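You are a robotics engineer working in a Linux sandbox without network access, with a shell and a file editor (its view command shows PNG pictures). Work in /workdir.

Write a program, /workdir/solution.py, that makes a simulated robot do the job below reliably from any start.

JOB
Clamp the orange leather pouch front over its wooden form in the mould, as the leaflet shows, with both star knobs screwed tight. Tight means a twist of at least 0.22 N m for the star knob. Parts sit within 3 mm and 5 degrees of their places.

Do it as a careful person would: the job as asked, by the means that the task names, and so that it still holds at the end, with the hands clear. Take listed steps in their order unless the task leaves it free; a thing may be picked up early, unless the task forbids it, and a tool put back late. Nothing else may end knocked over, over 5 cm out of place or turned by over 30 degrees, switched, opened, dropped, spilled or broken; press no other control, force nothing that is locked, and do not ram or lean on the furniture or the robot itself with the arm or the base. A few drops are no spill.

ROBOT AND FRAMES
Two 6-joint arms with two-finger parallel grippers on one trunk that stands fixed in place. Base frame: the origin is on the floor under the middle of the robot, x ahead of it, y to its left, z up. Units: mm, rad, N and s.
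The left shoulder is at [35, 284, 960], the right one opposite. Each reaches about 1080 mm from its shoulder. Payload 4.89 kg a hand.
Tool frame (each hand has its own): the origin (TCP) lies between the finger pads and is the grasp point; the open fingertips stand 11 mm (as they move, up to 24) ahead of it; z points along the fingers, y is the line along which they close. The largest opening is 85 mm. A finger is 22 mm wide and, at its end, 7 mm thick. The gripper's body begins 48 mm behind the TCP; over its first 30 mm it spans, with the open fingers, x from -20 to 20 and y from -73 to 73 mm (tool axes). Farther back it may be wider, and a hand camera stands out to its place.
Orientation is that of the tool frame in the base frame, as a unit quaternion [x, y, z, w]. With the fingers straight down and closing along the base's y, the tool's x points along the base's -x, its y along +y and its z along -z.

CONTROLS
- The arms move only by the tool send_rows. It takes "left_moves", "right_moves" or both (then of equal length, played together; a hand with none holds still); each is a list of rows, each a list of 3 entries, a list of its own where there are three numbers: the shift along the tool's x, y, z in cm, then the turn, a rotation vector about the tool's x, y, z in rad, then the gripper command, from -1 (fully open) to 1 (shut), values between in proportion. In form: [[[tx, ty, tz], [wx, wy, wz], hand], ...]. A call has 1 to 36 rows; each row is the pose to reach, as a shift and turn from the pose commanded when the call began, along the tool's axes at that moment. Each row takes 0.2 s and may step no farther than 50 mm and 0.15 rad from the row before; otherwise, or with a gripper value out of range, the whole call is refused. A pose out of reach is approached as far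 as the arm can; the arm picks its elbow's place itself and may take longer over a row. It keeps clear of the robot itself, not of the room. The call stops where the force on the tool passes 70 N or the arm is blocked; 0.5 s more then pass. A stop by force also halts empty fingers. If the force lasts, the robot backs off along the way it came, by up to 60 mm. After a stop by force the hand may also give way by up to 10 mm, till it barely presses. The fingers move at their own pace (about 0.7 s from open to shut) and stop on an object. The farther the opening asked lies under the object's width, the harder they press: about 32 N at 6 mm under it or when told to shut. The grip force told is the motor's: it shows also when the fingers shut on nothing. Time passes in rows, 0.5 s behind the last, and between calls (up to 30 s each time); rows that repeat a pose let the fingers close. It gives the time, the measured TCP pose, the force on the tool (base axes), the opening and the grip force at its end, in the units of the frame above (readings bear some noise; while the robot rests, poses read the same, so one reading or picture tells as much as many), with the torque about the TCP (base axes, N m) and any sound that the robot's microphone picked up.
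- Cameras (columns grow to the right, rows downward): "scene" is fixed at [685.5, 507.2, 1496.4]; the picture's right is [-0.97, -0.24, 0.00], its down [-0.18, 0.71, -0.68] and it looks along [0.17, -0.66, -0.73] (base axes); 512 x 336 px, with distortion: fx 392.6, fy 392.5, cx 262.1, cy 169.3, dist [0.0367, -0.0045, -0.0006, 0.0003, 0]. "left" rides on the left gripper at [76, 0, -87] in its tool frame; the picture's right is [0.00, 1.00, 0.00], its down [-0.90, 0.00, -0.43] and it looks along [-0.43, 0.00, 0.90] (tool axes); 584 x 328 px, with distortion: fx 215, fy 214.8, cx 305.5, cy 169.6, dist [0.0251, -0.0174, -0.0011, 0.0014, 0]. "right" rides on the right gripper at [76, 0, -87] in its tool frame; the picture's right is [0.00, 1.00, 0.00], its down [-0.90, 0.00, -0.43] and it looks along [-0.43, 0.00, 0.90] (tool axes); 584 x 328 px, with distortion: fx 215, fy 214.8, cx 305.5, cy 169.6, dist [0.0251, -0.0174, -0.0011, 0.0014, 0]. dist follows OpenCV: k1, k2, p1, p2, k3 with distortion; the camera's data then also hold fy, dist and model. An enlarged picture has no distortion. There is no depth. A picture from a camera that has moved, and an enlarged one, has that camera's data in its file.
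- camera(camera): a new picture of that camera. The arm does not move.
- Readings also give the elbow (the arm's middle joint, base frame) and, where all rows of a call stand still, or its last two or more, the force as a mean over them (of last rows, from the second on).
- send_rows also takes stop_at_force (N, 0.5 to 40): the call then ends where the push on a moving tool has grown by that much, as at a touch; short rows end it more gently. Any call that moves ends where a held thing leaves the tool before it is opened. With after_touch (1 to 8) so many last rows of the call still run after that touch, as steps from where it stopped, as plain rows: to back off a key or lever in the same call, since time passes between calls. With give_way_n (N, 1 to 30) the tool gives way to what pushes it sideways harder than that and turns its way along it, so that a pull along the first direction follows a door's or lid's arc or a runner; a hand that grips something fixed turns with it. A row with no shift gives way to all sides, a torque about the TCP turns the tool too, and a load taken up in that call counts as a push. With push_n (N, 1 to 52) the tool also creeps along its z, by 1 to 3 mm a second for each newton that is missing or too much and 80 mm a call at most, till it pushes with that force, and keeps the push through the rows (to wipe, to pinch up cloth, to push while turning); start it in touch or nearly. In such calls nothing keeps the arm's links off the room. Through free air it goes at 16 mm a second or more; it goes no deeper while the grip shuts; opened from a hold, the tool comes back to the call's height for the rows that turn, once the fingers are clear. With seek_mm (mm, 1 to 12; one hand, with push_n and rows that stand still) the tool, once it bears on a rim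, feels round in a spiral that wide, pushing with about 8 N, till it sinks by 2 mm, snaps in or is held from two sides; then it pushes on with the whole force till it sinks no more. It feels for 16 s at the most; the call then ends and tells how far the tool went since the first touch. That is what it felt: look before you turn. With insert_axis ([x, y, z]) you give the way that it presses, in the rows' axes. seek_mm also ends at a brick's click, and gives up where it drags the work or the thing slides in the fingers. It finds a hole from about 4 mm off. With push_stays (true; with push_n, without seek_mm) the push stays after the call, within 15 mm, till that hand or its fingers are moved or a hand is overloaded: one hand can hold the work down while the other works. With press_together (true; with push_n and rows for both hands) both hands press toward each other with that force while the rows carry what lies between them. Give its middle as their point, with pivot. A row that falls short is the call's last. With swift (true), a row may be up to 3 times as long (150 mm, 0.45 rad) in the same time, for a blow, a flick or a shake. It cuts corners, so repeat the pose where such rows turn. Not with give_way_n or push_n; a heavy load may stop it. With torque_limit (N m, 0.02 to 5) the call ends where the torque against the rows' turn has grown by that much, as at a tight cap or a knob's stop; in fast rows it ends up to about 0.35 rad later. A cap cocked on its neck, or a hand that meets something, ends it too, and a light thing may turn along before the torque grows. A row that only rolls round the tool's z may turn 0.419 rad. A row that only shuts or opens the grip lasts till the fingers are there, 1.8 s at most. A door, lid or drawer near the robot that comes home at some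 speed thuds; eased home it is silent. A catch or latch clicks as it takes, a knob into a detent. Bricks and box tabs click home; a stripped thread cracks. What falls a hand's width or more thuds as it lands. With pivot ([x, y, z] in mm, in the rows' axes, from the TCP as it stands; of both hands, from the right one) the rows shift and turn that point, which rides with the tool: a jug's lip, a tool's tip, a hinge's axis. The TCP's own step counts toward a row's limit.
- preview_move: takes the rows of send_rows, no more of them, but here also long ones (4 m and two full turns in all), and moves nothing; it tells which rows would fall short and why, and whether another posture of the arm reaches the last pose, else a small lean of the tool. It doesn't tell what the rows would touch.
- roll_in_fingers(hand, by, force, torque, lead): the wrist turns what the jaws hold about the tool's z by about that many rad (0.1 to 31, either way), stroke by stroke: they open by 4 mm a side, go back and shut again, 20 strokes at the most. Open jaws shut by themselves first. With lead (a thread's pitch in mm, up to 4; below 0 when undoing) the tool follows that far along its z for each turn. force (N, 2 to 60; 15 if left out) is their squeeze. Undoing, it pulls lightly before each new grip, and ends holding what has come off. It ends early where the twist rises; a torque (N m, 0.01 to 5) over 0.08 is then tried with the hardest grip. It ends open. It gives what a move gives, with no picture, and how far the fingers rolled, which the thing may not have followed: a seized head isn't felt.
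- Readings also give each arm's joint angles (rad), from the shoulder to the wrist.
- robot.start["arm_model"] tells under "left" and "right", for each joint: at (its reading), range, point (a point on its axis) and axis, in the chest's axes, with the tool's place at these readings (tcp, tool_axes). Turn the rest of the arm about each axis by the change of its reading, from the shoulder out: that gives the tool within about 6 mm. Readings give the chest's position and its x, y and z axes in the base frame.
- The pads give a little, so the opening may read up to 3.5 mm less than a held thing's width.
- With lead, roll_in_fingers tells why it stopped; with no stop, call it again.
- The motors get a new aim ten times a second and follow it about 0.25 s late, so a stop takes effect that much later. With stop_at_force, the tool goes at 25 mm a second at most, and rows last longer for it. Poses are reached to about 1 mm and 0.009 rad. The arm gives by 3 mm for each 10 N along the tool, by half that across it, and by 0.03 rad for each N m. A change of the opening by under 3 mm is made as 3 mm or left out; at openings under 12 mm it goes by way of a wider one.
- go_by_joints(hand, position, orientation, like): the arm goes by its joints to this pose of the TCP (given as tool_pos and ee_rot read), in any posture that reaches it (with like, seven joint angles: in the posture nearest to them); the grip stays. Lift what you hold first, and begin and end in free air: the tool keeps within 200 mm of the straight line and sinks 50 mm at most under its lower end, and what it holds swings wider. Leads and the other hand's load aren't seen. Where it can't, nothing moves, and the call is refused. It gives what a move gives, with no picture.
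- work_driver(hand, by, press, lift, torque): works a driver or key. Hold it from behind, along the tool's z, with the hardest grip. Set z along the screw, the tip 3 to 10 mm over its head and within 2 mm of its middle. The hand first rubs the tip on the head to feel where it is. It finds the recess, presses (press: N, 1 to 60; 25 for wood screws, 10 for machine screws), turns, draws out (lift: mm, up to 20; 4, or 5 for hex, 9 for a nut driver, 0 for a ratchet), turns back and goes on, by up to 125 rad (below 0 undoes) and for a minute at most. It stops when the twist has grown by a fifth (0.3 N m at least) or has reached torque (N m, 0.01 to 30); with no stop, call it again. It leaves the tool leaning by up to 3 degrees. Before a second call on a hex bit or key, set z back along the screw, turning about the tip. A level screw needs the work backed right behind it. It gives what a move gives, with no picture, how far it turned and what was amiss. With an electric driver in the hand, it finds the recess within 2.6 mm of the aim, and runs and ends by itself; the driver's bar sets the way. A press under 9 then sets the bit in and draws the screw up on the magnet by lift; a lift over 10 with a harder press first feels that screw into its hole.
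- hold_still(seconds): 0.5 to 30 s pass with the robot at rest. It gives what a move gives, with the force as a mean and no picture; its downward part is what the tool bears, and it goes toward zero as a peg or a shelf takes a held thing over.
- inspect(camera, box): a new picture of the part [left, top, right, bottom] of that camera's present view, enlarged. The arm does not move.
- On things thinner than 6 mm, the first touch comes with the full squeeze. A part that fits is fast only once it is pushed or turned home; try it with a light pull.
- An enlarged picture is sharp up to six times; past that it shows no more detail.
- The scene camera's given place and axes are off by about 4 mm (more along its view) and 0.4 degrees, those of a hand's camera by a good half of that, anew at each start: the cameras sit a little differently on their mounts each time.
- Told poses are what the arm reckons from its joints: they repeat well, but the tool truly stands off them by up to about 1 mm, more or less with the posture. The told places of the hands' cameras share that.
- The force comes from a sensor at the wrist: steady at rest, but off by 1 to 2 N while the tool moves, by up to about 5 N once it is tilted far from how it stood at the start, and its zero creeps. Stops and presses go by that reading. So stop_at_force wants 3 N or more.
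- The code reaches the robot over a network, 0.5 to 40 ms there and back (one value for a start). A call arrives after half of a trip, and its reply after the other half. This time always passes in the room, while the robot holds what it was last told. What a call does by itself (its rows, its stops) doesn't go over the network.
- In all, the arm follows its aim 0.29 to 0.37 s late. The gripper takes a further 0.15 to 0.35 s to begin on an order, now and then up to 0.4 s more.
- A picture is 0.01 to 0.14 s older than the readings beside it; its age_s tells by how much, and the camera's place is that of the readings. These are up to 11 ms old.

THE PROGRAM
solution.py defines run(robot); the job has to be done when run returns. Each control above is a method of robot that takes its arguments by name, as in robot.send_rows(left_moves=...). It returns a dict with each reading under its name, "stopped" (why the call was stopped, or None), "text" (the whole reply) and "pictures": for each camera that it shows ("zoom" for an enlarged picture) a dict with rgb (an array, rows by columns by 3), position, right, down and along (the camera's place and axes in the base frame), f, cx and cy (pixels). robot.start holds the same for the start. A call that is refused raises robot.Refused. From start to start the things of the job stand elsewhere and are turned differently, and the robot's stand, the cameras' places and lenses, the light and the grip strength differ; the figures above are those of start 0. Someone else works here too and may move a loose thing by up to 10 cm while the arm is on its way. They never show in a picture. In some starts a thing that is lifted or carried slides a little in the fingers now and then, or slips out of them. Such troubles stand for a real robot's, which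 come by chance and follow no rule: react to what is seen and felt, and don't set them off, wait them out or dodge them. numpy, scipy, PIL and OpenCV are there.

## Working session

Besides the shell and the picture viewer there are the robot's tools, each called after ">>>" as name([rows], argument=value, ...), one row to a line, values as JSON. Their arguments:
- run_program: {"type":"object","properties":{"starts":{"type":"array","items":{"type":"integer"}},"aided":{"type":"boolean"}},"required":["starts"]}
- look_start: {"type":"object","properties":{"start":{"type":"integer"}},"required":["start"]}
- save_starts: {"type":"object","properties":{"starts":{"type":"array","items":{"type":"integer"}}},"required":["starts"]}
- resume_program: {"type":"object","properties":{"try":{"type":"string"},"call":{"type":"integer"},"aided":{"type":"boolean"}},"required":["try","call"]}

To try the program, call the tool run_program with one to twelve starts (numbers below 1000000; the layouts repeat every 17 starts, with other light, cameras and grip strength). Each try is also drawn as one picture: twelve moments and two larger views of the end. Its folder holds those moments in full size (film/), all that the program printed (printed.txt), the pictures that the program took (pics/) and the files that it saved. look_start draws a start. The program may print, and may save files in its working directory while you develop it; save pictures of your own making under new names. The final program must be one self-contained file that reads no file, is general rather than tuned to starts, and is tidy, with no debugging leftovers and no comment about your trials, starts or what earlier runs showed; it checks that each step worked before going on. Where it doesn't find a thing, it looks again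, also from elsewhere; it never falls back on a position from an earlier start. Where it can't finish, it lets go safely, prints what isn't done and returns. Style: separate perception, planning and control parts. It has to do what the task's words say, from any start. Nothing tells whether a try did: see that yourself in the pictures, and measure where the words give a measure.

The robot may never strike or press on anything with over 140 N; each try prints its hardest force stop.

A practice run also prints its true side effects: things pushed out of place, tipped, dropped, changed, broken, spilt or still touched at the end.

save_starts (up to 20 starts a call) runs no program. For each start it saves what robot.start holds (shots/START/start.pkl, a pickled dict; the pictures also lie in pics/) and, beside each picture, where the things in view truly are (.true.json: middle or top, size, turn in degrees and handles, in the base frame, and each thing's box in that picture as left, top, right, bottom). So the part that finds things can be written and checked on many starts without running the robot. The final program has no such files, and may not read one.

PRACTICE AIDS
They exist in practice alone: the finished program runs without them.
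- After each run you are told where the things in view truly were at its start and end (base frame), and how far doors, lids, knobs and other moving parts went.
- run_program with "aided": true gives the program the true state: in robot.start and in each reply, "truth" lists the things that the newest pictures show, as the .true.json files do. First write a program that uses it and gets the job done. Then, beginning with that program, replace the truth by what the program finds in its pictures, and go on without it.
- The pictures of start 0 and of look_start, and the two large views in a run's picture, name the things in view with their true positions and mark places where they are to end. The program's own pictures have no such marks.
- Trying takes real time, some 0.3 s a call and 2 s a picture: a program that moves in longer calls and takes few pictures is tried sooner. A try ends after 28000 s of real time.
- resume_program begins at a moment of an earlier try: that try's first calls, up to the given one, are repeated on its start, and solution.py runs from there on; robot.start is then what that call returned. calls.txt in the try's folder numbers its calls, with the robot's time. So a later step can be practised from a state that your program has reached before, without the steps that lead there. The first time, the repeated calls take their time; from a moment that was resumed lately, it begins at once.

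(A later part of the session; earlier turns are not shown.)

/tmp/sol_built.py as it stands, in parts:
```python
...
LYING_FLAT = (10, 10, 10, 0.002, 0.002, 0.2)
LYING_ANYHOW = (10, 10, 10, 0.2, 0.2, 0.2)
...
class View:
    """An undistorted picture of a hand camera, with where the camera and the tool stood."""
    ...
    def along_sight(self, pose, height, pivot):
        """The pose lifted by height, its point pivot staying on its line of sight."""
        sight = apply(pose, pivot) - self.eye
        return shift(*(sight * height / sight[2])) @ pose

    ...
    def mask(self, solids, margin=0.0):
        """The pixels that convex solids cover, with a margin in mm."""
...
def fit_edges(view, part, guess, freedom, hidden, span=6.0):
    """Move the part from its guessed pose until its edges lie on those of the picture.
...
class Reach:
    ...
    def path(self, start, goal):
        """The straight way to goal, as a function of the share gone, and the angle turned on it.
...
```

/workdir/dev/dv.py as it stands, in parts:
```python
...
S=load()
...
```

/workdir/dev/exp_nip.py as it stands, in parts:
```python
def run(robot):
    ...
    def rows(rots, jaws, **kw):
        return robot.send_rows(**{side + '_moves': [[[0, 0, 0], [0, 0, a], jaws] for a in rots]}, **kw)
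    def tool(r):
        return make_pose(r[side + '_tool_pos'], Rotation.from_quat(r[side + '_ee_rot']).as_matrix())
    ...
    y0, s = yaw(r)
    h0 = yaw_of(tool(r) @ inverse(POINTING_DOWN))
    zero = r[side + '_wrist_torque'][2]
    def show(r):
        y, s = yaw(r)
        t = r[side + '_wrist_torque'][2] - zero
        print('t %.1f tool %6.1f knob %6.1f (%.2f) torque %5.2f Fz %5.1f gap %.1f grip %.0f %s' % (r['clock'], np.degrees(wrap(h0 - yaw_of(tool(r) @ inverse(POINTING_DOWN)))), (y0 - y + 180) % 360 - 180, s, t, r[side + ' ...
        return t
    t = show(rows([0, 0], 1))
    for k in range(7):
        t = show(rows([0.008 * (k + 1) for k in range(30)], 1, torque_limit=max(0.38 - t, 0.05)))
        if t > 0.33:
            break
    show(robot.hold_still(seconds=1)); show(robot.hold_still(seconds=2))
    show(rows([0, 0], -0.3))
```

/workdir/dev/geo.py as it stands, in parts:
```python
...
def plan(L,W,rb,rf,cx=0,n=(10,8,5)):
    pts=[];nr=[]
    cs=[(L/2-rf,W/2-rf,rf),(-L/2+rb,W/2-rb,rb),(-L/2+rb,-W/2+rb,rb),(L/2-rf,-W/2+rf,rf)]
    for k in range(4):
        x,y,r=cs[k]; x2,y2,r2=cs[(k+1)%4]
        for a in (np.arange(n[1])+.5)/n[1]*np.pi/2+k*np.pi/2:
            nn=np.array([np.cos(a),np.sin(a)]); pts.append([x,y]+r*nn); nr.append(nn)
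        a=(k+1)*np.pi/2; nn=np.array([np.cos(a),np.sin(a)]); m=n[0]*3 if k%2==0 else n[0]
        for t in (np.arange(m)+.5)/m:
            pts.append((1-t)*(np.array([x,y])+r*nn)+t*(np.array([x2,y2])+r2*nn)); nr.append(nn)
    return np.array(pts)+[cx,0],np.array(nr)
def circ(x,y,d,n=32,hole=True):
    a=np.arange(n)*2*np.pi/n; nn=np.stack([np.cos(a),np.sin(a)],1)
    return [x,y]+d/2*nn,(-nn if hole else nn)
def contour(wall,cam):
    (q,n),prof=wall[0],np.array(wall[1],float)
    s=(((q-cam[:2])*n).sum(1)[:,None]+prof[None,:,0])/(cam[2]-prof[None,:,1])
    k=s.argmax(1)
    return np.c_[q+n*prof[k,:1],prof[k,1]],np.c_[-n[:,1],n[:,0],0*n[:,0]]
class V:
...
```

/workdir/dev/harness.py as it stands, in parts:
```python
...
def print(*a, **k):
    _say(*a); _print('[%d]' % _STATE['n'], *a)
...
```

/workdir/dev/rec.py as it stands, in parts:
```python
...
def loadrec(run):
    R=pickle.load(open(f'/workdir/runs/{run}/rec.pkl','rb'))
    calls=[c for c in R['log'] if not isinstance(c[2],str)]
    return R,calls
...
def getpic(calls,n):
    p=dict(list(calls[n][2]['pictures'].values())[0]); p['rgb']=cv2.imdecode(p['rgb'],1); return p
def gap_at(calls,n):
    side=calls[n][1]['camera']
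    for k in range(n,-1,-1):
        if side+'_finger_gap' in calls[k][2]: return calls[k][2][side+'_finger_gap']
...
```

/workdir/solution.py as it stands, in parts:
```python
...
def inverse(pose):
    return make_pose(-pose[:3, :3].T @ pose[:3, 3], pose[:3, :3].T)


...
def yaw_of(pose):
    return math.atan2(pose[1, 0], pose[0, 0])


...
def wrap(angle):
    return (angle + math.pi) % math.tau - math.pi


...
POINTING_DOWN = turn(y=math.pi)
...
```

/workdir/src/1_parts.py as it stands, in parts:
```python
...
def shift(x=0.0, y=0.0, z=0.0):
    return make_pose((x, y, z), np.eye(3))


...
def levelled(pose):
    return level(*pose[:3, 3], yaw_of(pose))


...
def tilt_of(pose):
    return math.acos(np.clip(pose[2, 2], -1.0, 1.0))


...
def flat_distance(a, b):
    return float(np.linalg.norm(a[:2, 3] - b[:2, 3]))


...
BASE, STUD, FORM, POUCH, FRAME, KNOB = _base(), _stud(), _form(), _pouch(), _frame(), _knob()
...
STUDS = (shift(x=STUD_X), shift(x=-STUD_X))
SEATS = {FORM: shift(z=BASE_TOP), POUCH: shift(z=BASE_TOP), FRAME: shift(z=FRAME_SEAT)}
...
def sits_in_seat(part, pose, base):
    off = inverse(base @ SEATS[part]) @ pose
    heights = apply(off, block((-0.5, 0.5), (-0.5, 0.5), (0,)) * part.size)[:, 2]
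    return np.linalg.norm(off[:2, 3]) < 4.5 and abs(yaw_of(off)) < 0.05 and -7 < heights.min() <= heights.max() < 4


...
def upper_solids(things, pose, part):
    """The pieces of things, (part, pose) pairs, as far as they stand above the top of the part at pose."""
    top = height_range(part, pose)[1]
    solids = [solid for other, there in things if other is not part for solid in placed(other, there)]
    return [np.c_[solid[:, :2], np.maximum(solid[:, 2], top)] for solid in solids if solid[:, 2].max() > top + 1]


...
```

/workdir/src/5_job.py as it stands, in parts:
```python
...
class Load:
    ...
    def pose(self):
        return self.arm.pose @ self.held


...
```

>>> resume_program(try="026_start53", call=190)

```text
start 53: the program ran to its end; ended at 715 s after 24 calls; force stops 0; side effects: none; picture: runs/029_start53/film.png
truly, at the start (base frame, mm): mould base middle [766.0, -134.0, 775.0], turned -104.0 degrees; pouch form middle [791.0, 92.0, 764.0], turned -90.0 degrees; moulded pouch front middle [896.0, 92.0, 766.0], turned -90.0 degrees; clamp frame middle [796.0, -378.0, 768.0], turned -90.0 degrees; star knob middle [901.0, -338.0, 764.0], turned -90.0 degrees; star knob middle [901.0, -418.0, 764.0], turned -90.0 degrees; pouch mould board middle [831.0, -128.0, 751.0], turned -90.0 degrees
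truly, at the end (base frame, mm): mould base middle [766.0, -134.0, 775.0], turned -104.0 degrees; pouch form middle [766.0, -134.0, 782.0], turned -104.0 degrees; moulded pouch front middle [765.0, -133.0, 784.0], turned -104.0 degrees; clamp frame middle [766.0, -134.0, 779.0], turned -104.0 degrees; star knob middle [787.0, -49.0, 797.0], turned -129.0 degrees; star knob middle [744.0, -219.0, 797.0], turned -74.0 degrees; pouch mould board middle [831.0, -128.0, 751.0], turned -90.0 degrees; pouch mould leaflet middle [1122.0, -167.0, 873.0], turned -84.0 degrees
t 680.1 tool   -0.1 knob   -0.1 (0.93) torque -0.06 Fz   0.1 gap 36.7 grip 22 None
t 689.3 tool   13.5 knob    1.0 (0.97) torque  0.02 Fz   0.0 gap 36.0 grip 20 None
t 692.7 tool   16.7 knob    1.6 (0.98) torque -0.14 Fz   0.8 gap 35.5 grip 20 stopped in row 9 (right hand): the torque grew by the amount asked; the commanded pose is now the measured one
t 697.0 tool   19.8 knob    2.3 (0.98) torque  0.10 Fz  -0.4 gap 36.0 grip 20 stopped in row 10 (right hand): the torque grew by the amount asked; the commanded pose is now the measured one
t 698.3 tool   19.9 knob    2.3 (0.97) torque -0.05 Fz   0.7 gap 36.0 grip 20 stopped in row 4 (right hand): the torque grew by the amount asked; the commanded pose is now the measured one
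t 699.6 tool   19.9 knob    2.3 (0.98) torque -0.03 Fz   0.3 gap 36.0 grip 20 stopped in row 3 (right hand): the torque grew by the amount asked; the commanded pose is now the measured one
t 701.2 tool   20.7 knob    2.3 (0.98) torque -0.01 Fz   0.2 gap 36.0 grip 20 stopped in row 4 (right hand): the torque grew by the amount asked; the commanded pose is now the measured one
t 708.8 tool   34.1 knob    2.3 (0.98) torque  0.24 Fz  -0.6 gap 36.7 grip 22 None
t 710.4 tool   34.4 knob    2.3 (1.00) torque  0.16 Fz  -0.5 gap 36.7 grip 21 None
t 713.0 tool   34.5 knob    2.3 (1.00) torque -0.07 Fz  -0.2 gap 36.7 grip 21 None
t 714.6 tool   34.5 knob    2.4 (1.00) torque  0.00 Fz  -0.4 gap 55.3 grip 0 None
```

```bash
cd /workdir; python3 - <<'EOF'
s=open('dev/exp_nip.py').read()
i=s.index("    t = show(rows([0, 0], 1))")
s=s[:i]+'''    for k in range(4):
        rows([0, 0], 1)
        r = rows([0.015 * (k + 1) for k in range(34)], 1, torque_limit=0.45)
        print('   ', r['stopped'], [l for l in r['text'].split('\\n') if 'sound' in l])
        r = rows([0, 0], -0.3); show(r)
        a = wrap(h0 - yaw_of(tool(r) @ inverse(POINTING_DOWN)))
        rows([-a * (k + 1) / 5 for k in range(5)], -0.3)
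    print('no limit')
    rows([0, 0], 1)
    for k in range(20):
        r = rows([0.015, 0.03], 1)
        print('%.2f' % (r[side + '_wrist_torque'][2] - zero), [l for l in r['text'].split('\\n') if 'sound' in l or 'crack' in l] or '', end=' ')
    show(rows([0, 0], -0.3))
'''
open('dev/exp_nip2.py','w').write(s)
EOF
cat src/[1-5]_*.py dev/exp_nip2.py > solution.py; python3 -m py_compile solution.py && echo ok
```

```text
ok
```

>>> resume_program(try="026_start107", call=168)

```text
start 107: the program ran to its end; ended at 660 s after 45 calls; force stops 0; side effects: none; picture: runs/030_start107/film.png
truly, at the start (base frame, mm): mould base middle [768.0, 4.0, 775.0], turned 162.0 degrees; pouch form middle [795.0, 225.0, 764.0], turned -91.0 degrees; moulded pouch front middle [929.0, 224.0, 766.0], turned -105.0 degrees; clamp frame middle [793.0, -245.0, 768.0], turned -91.0 degrees; star knob middle [899.0, -206.0, 764.0], turned -91.0 degrees; star knob middle [914.0, -274.0, 764.0], turned 36.0 degrees; pouch mould board middle [831.0, 5.0, 751.0], turned -91.0 degrees
truly, at the end (base frame, mm): mould base middle [768.0, 4.0, 775.0], turned 162.0 degrees; moulded pouch front middle [768.0, 4.0, 784.0], turned 162.0 degrees; clamp frame middle [769.0, 3.0, 779.0], turned 162.0 degrees; star knob middle [684.0, 30.0, 797.0], turned -78.0 degrees; star knob middle [852.0, -23.0, 797.0], turned -7.0 degrees; pouch mould board middle [831.0, 5.0, 751.0], turned -91.0 degrees
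    stopped in row 9 (left hand): the torque grew by the amount asked; the commanded pose is now the measured one []
t 613.7 tool    4.7 knob    4.4 (1.00) torque  0.01 Fz   0.6 gap 55.7 grip 0 None
    stopped in row 4 (left hand): the torque grew by the amount asked; the commanded pose is now the measured one []
t 619.7 tool    0.1 knob    4.4 (1.00) torque  0.00 Fz   0.8 gap 55.7 grip 0 None
    stopped in row 4 (left hand): the torque grew by the amount asked; the commanded pose is now the measured one []
t 626.7 tool    0.1 knob    4.4 (1.00) torque  0.00 Fz   0.6 gap 55.7 grip 0 None
    stopped in row 4 (left hand): the torque grew by the amount asked; the commanded pose is now the measured one []
t 632.9 tool    0.3 knob    4.5 (1.00) torque  0.01 Fz   0.5 gap 55.7 grip 0 None
no limit
0.67  0.63  0.58  0.54  0.48  0.43  0.39  0.33  0.20  0.28  0.40  0.56  0.73  0.84  0.84  0.69  0.72  0.68  0.63  0.58  t 660.4 tool   34.4 knob    4.6 (1.00) torque  0.01 Fz   0.9 gap 55.7 grip 0 None
```

>>> resume_program(try="026_start53", call=190)

```text
start 53: the program ran to its end; ended at 751 s after 45 calls; force stops 0; side effects: none; picture: runs/031_start53/film.png
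truly, at the start (base frame, mm): mould base middle [766.0, -134.0, 775.0], turned -104.0 degrees; pouch form middle [791.0, 92.0, 764.0], turned -90.0 degrees; moulded pouch front middle [896.0, 92.0, 766.0], turned -90.0 degrees; clamp frame middle [796.0, -378.0, 768.0], turned -90.0 degrees; star knob middle [901.0, -338.0, 764.0], turned -90.0 degrees; star knob middle [901.0, -418.0, 764.0], turned -90.0 degrees; pouch mould board middle [831.0, -128.0, 751.0], turned -90.0 degrees
truly, at the end (base frame, mm): mould base middle [766.0, -134.0, 775.0], turned -104.0 degrees; moulded pouch front middle [765.0, -133.0, 784.0], turned -104.0 degrees; clamp frame middle [766.0, -134.0, 779.0], turned -104.0 degrees; star knob middle [787.0, -49.0, 797.0], turned -129.0 degrees; star knob middle [744.0, -219.0, 797.0], turned -74.0 degrees; pouch mould board middle [831.0, -128.0, 751.0], turned -90.0 degrees; pouch mould leaflet middle [1122.0, -167.0, 873.0], turned -84.0 degrees
    stopped in row 25 (right hand): the torque grew by the amount asked; the commanded pose is now the measured one []
t 688.4 tool   18.8 knob    2.1 (1.00) torque -0.01 Fz   0.0 gap 55.3 grip 0 None
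    stopped in row 23 (right hand): the torque grew by the amount asked; the commanded pose is now the measured one []
t 699.5 tool   18.5 knob    2.2 (0.99) torque  0.00 Fz   0.0 gap 55.3 grip 0 None
    stopped in row 24 (right hand): the torque grew by the amount asked; the commanded pose is now the measured one []
t 711.4 tool   19.3 knob    2.2 (1.00) torque -0.01 Fz   0.9 gap 55.3 grip 0 None
    None []
t 726.0 tool   29.1 knob    2.3 (1.00) torque  0.00 Fz   0.2 gap 54.7 grip 0 None
no limit
0.27  0.26  0.19  0.20  0.19  0.16  0.13  0.03  0.03  0.29  0.40  0.47  0.40  0.39  0.36  0.35  0.32  0.31  0.27  0.23  t 751.2 tool   34.3 knob    2.4 (1.00) torque -0.01 Fz   0.4 gap 55.3 grip 0 None
```

>>> resume_program(try="026_start78", call=166)

```text
start 78: the program ran to its end; ended at 638 s after 45 calls; force stops 0; side effects: none; picture: runs/032_start78/film.png
truly, at the start (base frame, mm): mould base middle [641.0, -74.0, 775.0], turned -63.0 degrees; pouch form middle [647.0, 134.0, 764.0], turned -89.0 degrees; moulded pouch front middle [752.0, 135.0, 766.0], turned -89.0 degrees; clamp frame middle [657.0, -336.0, 768.0], turned -89.0 degrees; star knob middle [761.0, -295.0, 764.0], turned -89.0 degrees; star knob middle [772.0, -352.0, 764.0], turned -13.0 degrees; pouch mould board middle [689.0, -85.0, 751.0], turned -89.0 degrees
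truly, at the end (base frame, mm): mould base middle [640.0, -74.0, 775.0], turned -64.0 degrees; pouch form middle [641.0, -73.0, 782.0], turned -64.0 degrees; moulded pouch front middle [641.0, -73.0, 784.0], turned -64.0 degrees; clamp frame middle [641.0, -73.0, 779.0], turned -64.0 degrees; star knob middle [602.0, 5.0, 797.0], turned -126.0 degrees; star knob middle [679.0, -153.0, 797.0], turned -5.0 degrees; pouch mould board middle [689.0, -85.0, 751.0], turned -89.0 degrees; pouch mould leaflet middle [977.0, -138.0, 873.0], turned -92.0 degrees
    stopped in row 8 (right hand): the torque grew by the amount asked; the commanded pose is now the measured one []
t 588.7 tool    4.5 knob    3.4 (1.00) torque -0.01 Fz  -0.3 gap 55.7 grip 0 None
    stopped in row 4 (right hand): the torque grew by the amount asked; the commanded pose is now the measured one []
t 595.5 tool    0.5 knob    3.5 (1.00) torque -0.01 Fz  -0.2 gap 55.7 grip 0 None
    stopped in row 3 (right hand): the torque grew by the amount asked; the commanded pose is now the measured one []
t 602.9 tool    0.4 knob    3.5 (1.00) torque -0.02 Fz  -0.3 gap 55.7 grip 0 None
    stopped in row 4 (right hand): the torque grew by the amount asked; the commanded pose is now the measured one []
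t 609.0 tool    0.0 knob    3.5 (1.00) torque -0.01 Fz  -0.3 gap 55.7 grip 0 None
no limit
0.66  0.66  0.63  0.58  0.54  0.44  0.43  0.33  0.23  0.39  0.55  0.67  0.83  0.90  0.82  0.80  0.75  0.60  0.70  0.66  t 638.0 tool   34.4 knob    4.0 (0.99) torque -0.02 Fz  -0.7 gap 55.7 grip 0 None
```

```bash
cd /workdir; cat dev/t11.py; cat dev/ed.py; grep -n "mould \|Setback\|lying star" runs/025_start79/log.txt | cut -c1-220 | tail -22; grep -n "Setback" runs/02[1456]_*/printed.txt | sed 's/.*Setback/Setback/' | sort | uniq -c | sort -rn
```

```text
# framed-mould measurements: compare variants offline
import os
from rec import *
from multiprocessing import Pool
def one(run):
    R,calls=loadrec(run); out=[]; framed=False; studs=set(); base=None
    for tag,k,cam,tool,things in R['views']:
        if tag=='mould' and things[1][1] is not None and not framed: base=things[1][1]
        if tag=='lying' and things[0][0]=='clamp frame' and things[1][1] is not None and base is not None and sits_in_seat(FRAME,things[1][1],base): framed=True; continue
        if tag=='knob' and things[1][1] is not None: studs.add(int((inverse(base)@things[1][1])[0,3]<0))
        if tag=='mould' and framed:
            v=View(getpic(calls,k),cam,tool,gap_at(calls,k)); g=things[0][1]
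            res=[]
            for plan in (((6,LYING_ANYHOW),(2.5,LYING_ANYHOW)),((6,LYING_FLAT),(2.5,LYING_ANYHOW)),((6,LYING_FLAT),(1.5,LYING_ANYHOW)),((6,LYING_FLAT),(2.5,LYING_FLAT))):
                b=g
                for reach,fr in plan:
                    th=[(STUD,b@s) for s in STUDS]+[(p,b@SEATS[p]) for p in SEATS]+[(KNOB,b@STUDS[s]@shift(z=34)) for s in studs]
                    hid=v.gripper|v.mask(S.upper_solids(th,b@SEATS[FRAME],FRAME),margin=reach/2+.5)
                    f=fit_edges(v,FRAME,b@SEATS[FRAME],fr,hid,reach); b=f.pose@inverse(SEATS[FRAME])
                res.append((f.support,np.degrees(tilt_of(f.pose)),flat_distance(b,g)))
            out.append((run,k,len(studs),res))
    return out
runs=[os.path.basename(d) for p in sys.argv[1:] for d in sorted(glob.glob(f'/workdir/runs/{p}_*'))]
with Pool(8) as p: allr=sum(p.map(one,runs),[])
A=np.array([r[3] for r in allr])
print(len(A)); print('mean',A.mean(0).round(2).tolist()); print('min support',A[:,:,0].min(0).round(2),'n<0.8',(A[:,:,0]<.8).sum(0))
for r in allr:
    if min(x[0] for x in r[3])<0.85: print(r[:3],np.round(r[3],2).tolist())
P1,P2,P3,P4,P5=[f'/workdir/src/{n}.py' for n in('1_parts','2_perception','3_planning','4_control','5_job')]
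H='/workdir/dev/harness.py'
def sub(p,a,b,c=1):
    s=open(p).read(); assert a in s,(p,a); open(p,'w').write(s.replace(a,b) if c==0 else s.replace(a,b,c))
def cut(p,a,b,new):
    s=open(p).read(); i=s.index(a); j=s.index(b,i) if b else len(s); open(p,'w').write(s[:i]+new+s[j:])
11:[ 15   13.9]   mould True (782.7 -71.9 751.9 yaw -24.2 tilt 0.0)
20:[ 36   45.9]   mould True (782.4 -72.2 752.0 yaw -24.2 tilt 0.0)
30:[ 58   85.3]   mould True (782.1 -73.1 752.7 yaw -24.3 tilt 0.0)
39:[ 79  116.8]   mould True (783.0 -73.2 752.7 yaw -24.4 tilt 0.0)
40:[ 81  119.1]   lying star knob guess (860.8 -297.3 750.9 yaw 30.4 tilt 0.0) -> (859.7 -295.1 752.8 yaw 89.9 tilt 0.0)
53:[106  282.3]   mould True (781.8 -73.3 752.7 yaw -24.6 tilt 0.0)
54:[108  285.4]   lying star knob guess (860.8 -377.8 750.9 yaw 30.3 tilt 0.0) -> (859.1 -374.9 752.8 yaw 30.1 tilt 0.0)
56:[112  291.9] Setback: the star knob is not to be seen in the fingers.
58:[116  303.5]   mould True (783.0 -73.8 752.7 yaw -24.6 tilt 0.0)
59:[118  306.6]   lying star knob guess (859.1 -374.9 752.8 yaw 30.1 tilt 0.0) -> None
60:[120  306.6]   lying star knob guess (913.9 -296.5 752.7 yaw 0.0 tilt 0.0) -> (911.2 -298.0 752.7 yaw 12.3 tilt 0.0)
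61:[120  306.6] Setback: the star knob is no longer where it was.
63:[122  310.3]   mould True (783.3 -73.6 752.7 yaw -24.6 tilt 0.0)
64:[124  313.2]   lying star knob guess (911.2 -298.0 752.7 yaw 12.3 tilt 0.0) -> (911.5 -297.6 752.8 yaw 12.4 tilt 0.0)
78:[154  519.3]   mould True (781.6 -73.6 752.7 yaw -24.7 tilt 0.0)
79:[155  519.3]   lying star knob guess (861.0 -110.6 786.9 yaw 74.8 tilt 0.0) -> (862.2 -110.1 786.9 yaw 75.5 tilt 0.0)
83:[165  562.0]   mould True (779.4 -71.3 752.7 yaw -24.8 tilt 0.0)
84:[166  562.0]   lying star knob guess (698.4 -34.2 785.8 yaw 36.8 tilt 0.0) -> (701.7 -36.2 785.8 yaw 37.7 tilt 0.0)
88:[180  625.2]   mould True (781.5 -73.5 752.7 yaw -24.8 tilt 0.0)
89:[181  625.2]   lying star knob guess (862.1 -109.7 785.9 yaw 95.4 tilt 0.0) -> (861.9 -110.3 786.0 yaw 95.4 tilt 0.0)
93:[222  661.6]   mould True (778.0 -70.8 752.7 yaw -24.8 tilt 0.0)
94:[223  661.6]   lying star knob guess (700.6 -36.4 785.9 yaw 37.8 tilt 0.0) -> (701.5 -36.6 785.9 yaw 97.6 tilt 0.0)
     18 Setback: the part slipped out of the fingers.
      9 Setback: the pouch front is no longer where it was.
      6 Setback: the pouch front is not to be seen in the fingers.
      4 Setback: the form is no longer where it was.
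      3 Setback: the star knob lies otherwise than it did.
      3 Setback: the star knob is not to be seen in the fingers.
      3 Setback: the star knob is no longer where it was.
      3 Setback: the form is not to be seen in the fingers.
      3 Setback: the form does not sit in its place.
      2 Setback: the star knob is not to be seen.
      2 Setback: the fingers met something on the way down to the pouch front.
      1 Setback: the star knob is not on its stud
      1 Setback: the mould is no longer where it was.
      1 Setback: the form lies otherwise than it did.
      1 Setback: the fingers met something on the way down to the form.
      1 Setback("the star knob is not on its stud")
```

```bash
cd /workdir/dev; cat > t13.py <<'EOF'
# framed-mould measurements: free height against pinned height, judged by the knobs measured in the fingers
import os
from rec import *
from multiprocessing import Pool
def one(run):
    R,calls=loadrec(run); out=[]; framed=False; studs=set(); base=None
    V=R['views']
    for i,(tag,k,cam,tool,things) in enumerate(V):
        if tag=='mould' and things[1][1] is not None and not framed: base=things[1][1]
        if tag=='lying' and things[0][0]=='clamp frame' and things[1][1] is not None and base is not None and sits_in_seat(FRAME,things[1][1],base): framed=True; continue
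        if tag=='knob' and things[1][1] is not None: studs.add(int((inverse(base)@things[1][1])[0,3]<0))
        if tag=='mould' and framed:
            nxt=[t[4][1][1] for t in V[i:] if t[0]=='knob' and t[4][1][1] is not None]
            if not nxt: continue
            v=View(getpic(calls,k),cam,tool,gap_at(calls,k)); g=things[0][1]
            b=g
            for reach,fr in ((6,LYING_FLAT),(2.5,LYING_ANYHOW)):
                th=[(STUD,b@s) for s in STUDS]+[(p,b@SEATS[p]) for p in SEATS]+[(KNOB,b@STUDS[s]@shift(z=34)) for s in studs]
                hid=v.gripper|v.mask(S.upper_solids(th,b@SEATS[FRAME],FRAME),margin=reach/2+.5)
                f=fit_edges(v,FRAME,b@SEATS[FRAME],fr,hid,reach); b=f.pose@inverse(SEATS[FRAME])
            dz=g[2,3]-b[2,3]
            res=[]
            for p in (b, v.along_sight(f.pose,dz,FRAME.middle), v.along_sight(f.pose,dz*0.7,FRAME.middle)):
                p=levelled(p)
                res.append(min(flat_distance(p@s,nxt[0]) for s in STUDS))
            out.append((run,k,dz,np.degrees(tilt_of(b)),*res))
    return out
runs=[os.path.basename(d) for p in sys.argv[1:] for d in sorted(glob.glob(f'/workdir/runs/{p}_*'))]
with Pool(8) as p: allr=sum(p.map(one,runs),[])
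A=np.array([r[2:] for r in allr])
print(len(A),'mean',A.mean(0).round(2),'max',A.max(0).round(2),'min',A.min(0).round(2),'n>3',(A>3).sum(0))
for r in allr:
    if max(r[4:])>2.6: print(r[:2],np.round(r[2:],1))
EOF
python3 t13.py 021 025 026
```

```text
198 mean [-1.17  0.54  1.03  1.06  1.01] max [0.52 2.09 4.48 3.3  3.17] min [-4.63  0.03  0.1   0.12  0.08] n>3 [0 0 4 1 1]
('021_start48', 168) [-4.6  1.1  2.6  3.3  2.8]
('021_start50', 126) [-1.5  0.5  2.7  1.9  2.1]
('021_start50', 170) [-1.9  1.   3.6  2.1  2.6]
('021_start50', 175) [-2.   0.4  4.5  2.7  3.2]
('021_start54', 164) [-2.2  0.3  2.9  1.1  1.7]
('025_start107', 136) [-1.9  1.9  3.1  1.9  2.2]
('025_start53', 178) [-1.6  0.2  2.7  2.9  2.7]
('025_start79', 165) [-0.8  0.7  3.   2.3  2.5]
('026_start36', 162) [-4.   0.7  4.1  2.1  2.6]
```

```bash
cd /workdir; grep -l "form does not sit" runs/02[1456]_*/printed.txt; for f in $(grep -l "form does not sit" runs/02[1456]_*/log.txt); do echo $f; grep -B7 -A6 "form does not sit" $f | cut -c1-200; done; cat dev/t10.py
```

```text
runs/021_start48/printed.txt
runs/021_start52/printed.txt
runs/025_start81/printed.txt
runs/021_start48/log.txt
[ 24   27.1]   held form tool-in-part [ 0.1  0.  29.6] change [-0.1  0.3 -0.1] rot [0.1 0.1 0.1]
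[ 27   31.6]   held form tool-in-part [ 0.3 -0.  30. ] change [-0.3 -0.  -0.4] rot [-0.2  0.2 -0. ]
[ 29   36.4]   felt False: part in base frame (-0.2 -0.2 17.5 yaw -0.1 tilt 0.2) F [-1.7 -0.6  5.3]
[ 34   43.2]   lying form guess (777.7 -117.6 770.5 yaw -127.9 tilt 0.0) -> (778.2 -117.2 769.4 yaw -128.0 tilt 0.0)
[ 34   43.2] PLAN pouch front right into_mould=True cost 0.81 grasp [ 0. -0. 27.] lean 0.00 goal (777.7 -117.6 770.5 yaw -127.9 tilt 0.0)
[ 36   45.0]   mould True (777.3 -117.5 752.5 yaw -127.9 tilt 0.0)
[ 36   45.0]   lying form guess (777.3 -117.5 770.5 yaw -127.9 tilt 0.0) -> None
[ 36   45.0] Setback: the form does not sit in its place.
[ 41   51.7]   mould True (776.2 -116.8 751.2 yaw -127.9 tilt 0.0)
[ 42   51.7]   lying clamp frame guess (698.2 -392.9 751.2 yaw 90.0 tilt 0.0) -> (693.4 -388.6 762.7 yaw -88.1 tilt 0.0)
[ 43   51.7]   lying pouch front guess (790.7 89.6 751.2 yaw 85.0 tilt 0.0) -> (800.7 89.1 751.4 yaw 85.3 tilt 0.0)
[ 44   51.7]   lying form guess (788.2 -107.9 751.2 yaw 50.0 tilt 0.0) -> (776.7 -116.3 770.1 yaw -127.7 tilt 0.0)
[ 45   51.7]   lying star knob guess (798.2 -425.4 751.2 yaw 0.0 tilt 0.0) -> (800.2 -425.6 751.2 yaw 31.7 tilt 0.0)
[ 46   51.7]   lying star knob guess (795.7 -347.9 751.2 yaw 0.0 tilt 0.0) -> (797.7 -345.6 751.2 yaw 31.9 tilt 0.0)
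runs/021_start52/log.txt
[ 27   32.9]   held form tool-in-part [-0.1  0.  28.5] change [-0.3  0.  -0.3] rot [-0.   0.2  0. ]
[ 29   37.9]    ~ send_rows right [828.8, -191.1, 799.1] F [0.0, 0.0, 0.4] T [-0.02, 0.04, 0.0] gap 44.4 ['stopped in row 13 (right hand): TOUCH']
[ 29   37.9]   felt True: part in base frame (-0.1 0.1 18.2 yaw 0.1 tilt 0.2) F [0.  0.  0.4]
[ 34   44.4]   lying form guess (828.7 -191.2 770.4 yaw -96.5 tilt 0.0) -> (829.5 -190.7 770.5 yaw -96.5 tilt 0.0)
[ 34   44.4] PLAN pouch front right into_mould=True cost 0.15 grasp [ 0. -0. 27.] lean 0.00 goal (828.7 -191.2 770.4 yaw -96.5 tilt 0.0)
[ 36   46.0]   mould True (828.7 -191.1 752.4 yaw -96.5 tilt 0.0)
[ 36   46.0]   lying form guess (828.7 -191.1 770.4 yaw -96.5 tilt 0.0) -> (827.3 -192.8 774.6 yaw -96.4 tilt 4.0)
[ 36   46.0] Setback: the form does not sit in its place.
[ 36   46.0] PLAN form right into_mould=False cost 4.14 grasp [ 0. -0. 28.] lean 0.07 goal (640.0 -40.0 752.4 yaw -90.0 tilt 0.0)
[ 38   50.5]   lying form guess (827.3 -192.8 774.6 yaw -96.4 tilt 4.0) -> (829.2 -190.2 770.3 yaw -96.4 tilt 0.0)
[ 38   50.5] Setback: the form lies otherwise than it did.
[ 38   50.5] PLAN form right into_mould=False cost 4.03 grasp [-0.  0. 28.] lean 0.00 goal (640.0 -40.0 752.4 yaw -90.0 tilt 0.0)
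[ 41   60.2]   lying form guess (829.2 -190.2 770.3 yaw -96.4 tilt 0.0) -> (828.0 -191.7 769.5 yaw -96.5 tilt 0.0)
[ 45   66.5]   held form tool-in-part [ 0.4 -0.2 26.8] change [-0.   0.3  0.9] rot [-0.2 -0.   0. ]
runs/025_start81/log.txt
[ 39   60.6]   lying form guess (768.3 -47.4 769.5 yaw 88.9 tilt 0.0) -> (768.7 -47.8 769.3 yaw 89.0 tilt 0.0)
[ 42   68.4]   lying pouch front guess (897.0 142.8 753.6 yaw -89.2 tilt 0.0) -> (896.6 141.1 752.5 yaw -89.8 tilt 0.0)
[ 46   74.8]   held pouch front None
[ 46   74.8] Setback: the pouch front is not to be seen in the fingers.
[ 47   77.5] PLAN pouch front left into_mould=True cost 0.98 grasp [-0.  0. 27.] lean 0.00 goal (768.3 -47.4 769.5 yaw 88.9 tilt 0.0)
[ 50   81.4]   mould True (767.4 -47.7 751.5 yaw 89.0 tilt 0.0)
[ 50   81.4]   lying form guess (767.4 -47.7 769.5 yaw 89.0 tilt 0.0) -> (766.5 -49.7 773.1 yaw 88.8 tilt 3.6)
[ 50   81.4] Setback: the form does not sit in its place.
[ 50   81.4] PLAN form right into_mould=False cost 4.74 grasp [-0.  0. 28.] lean 0.06 goal (895.0 -85.0 751.5 yaw 90.0 tilt 0.0)
[ 53   90.2]   lying form guess (766.5 -49.7 773.1 yaw 88.8 tilt 3.6) -> (767.2 -47.0 771.1 yaw 88.5 tilt 0.0)
[ 57   96.6]   held form tool-in-part [ 0.3  0.7 28.4] change [ 0.  -0.5 -0.2] rot [0.2 0.  0.1]
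[ 59   99.6]   felt False: part in base frame (0.6 -0.3 19.3 yaw -0.4 tilt 0.2) F [ 0.1 -0.1  0.1]
[ 60  102.2]   felt False: part in base frame (0.7 0.0 49.7 yaw -0.4 tilt 0.2) F [ 0.  -0.3 -1.2]
[ 62  103.7]   held form tool-in-part [ 0.3 -0.1 28.5] change [0.1 0.5 0. ] rot [-0.3 -0.1  0. ]
from rec import *
for a in sys.argv[1:]:
    run,n=a.split(':'); n=int(n); R,calls=loadrec(run)
    for tag,k,cam,tool,things in R['views']:
        if k!=n: continue
        v=View(getpic(calls,n),cam,tool,gap_at(calls,n)); part=NAMES[things[0][0]]; exp=things[0][1]
        if tag=='mould':
            if len(a)>0 and '36:133' in a:
                part=FRAME; exp=exp@SEATS[FRAME]
                things_=[(STUD,things[0][1]@s) for s in STUDS]+[(p,things[0][1]@SEATS[p]) for p in SEATS]
                for reach in (6,2.5):
                    hid=v.gripper|v.mask(S.upper_solids(things_,exp,FRAME),margin=reach/2+.5)
                    f=fit_edges(v,part,exp,LYING_ANYHOW,hid,reach); exp=f.pose
                    print(a,'frame',reach,round(f.support,2),round(f.in_view,2),pstr(f.pose),S.colour_share(v,part,f.pose,hid))
            continue
        print(a,part.name,'scale %.2f'%v.scale_at(exp[:3,3]))
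        for name,fr,span in(('flat9',LYING_FLAT,9),('flat4',LYING_FLAT,4),('flat2.5',LYING_FLAT,2.5),('lvl4',ON_KNOWN_LEVEL,4),('lvl2.5',ON_KNOWN_LEVEL,2.5),('any2.5',LYING_ANYHOW,2.5)):
            f=fit_edges(v,part,exp,fr,v.gripper,span)
            print('   ',name,round(f.support,2),pstr(inverse(exp)@f.pose),'col %.2f'%S.colour_share(v,part,f.pose,v.gripper))
```

```bash
cd /workdir/dev; python3 t10.py 025_start81:50 021_start52:36 021_start48:36; python3 rec.py 025_start81 50
```

```text
025_start81:50 form scale 1.31
    flat9 0.74 (0.17 -0.35 -0.02 yaw -0.29 tilt 0.01) col 0.95
    flat4 0.81 (-0.87 -0.16 1.93 yaw -0.49 tilt 0.01) col 0.93
    flat2.5 0.75 (0.19 -0.35 -0.03 yaw -0.29 tilt 0.01) col 0.95
    lvl4 0.75 (0.16 -0.35 -0.00 yaw -0.28 tilt 0.01) col 0.95
    lvl2.5 0.75 (0.16 -0.35 -0.00 yaw -0.27 tilt 0.01) col 0.95
    any2.5 0.86 (1.01 -0.14 -1.49 yaw -0.11 tilt 1.99) col 0.96
021_start52:36 form scale 1.32
    flat9 0.55 (-6.62 -2.29 -8.91 yaw -0.00 tilt 0.00) col 0.95
    flat4 0.9 (-1.33 0.60 -1.16 yaw -0.08 tilt 0.01) col 0.95
    flat2.5 0.91 (-1.33 0.60 -1.16 yaw -0.08 tilt 0.01) col 0.95
    lvl4 0.91 (-0.76 0.61 -0.03 yaw -0.20 tilt 0.00) col 0.94
    lvl2.5 0.91 (-0.76 0.61 -0.03 yaw -0.20 tilt 0.00) col 0.94
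    any2.5 0.98 (-1.44 0.50 -1.56 yaw -0.04 tilt 1.11) col 0.94
021_start48:36 form scale 1.32
    flat9 0.67 (-0.96 0.48 -0.96 yaw -0.26 tilt 0.01) col 0.96
    flat4 0.67 (-0.70 0.54 -0.54 yaw -0.27 tilt 0.01) col 0.95
    flat2.5 0.67 (-0.63 0.56 -0.42 yaw -0.24 tilt 0.01) col 0.95
    lvl4 0.65 (-0.33 0.68 0.01 yaw -0.09 tilt 0.01) col 0.95
    lvl2.5 0.65 (-0.33 0.68 0.01 yaw -0.09 tilt 0.01) col 0.95
    any2.5 0.68 (-0.85 0.12 -1.11 yaw -0.06 tilt 1.82) col 0.95
```

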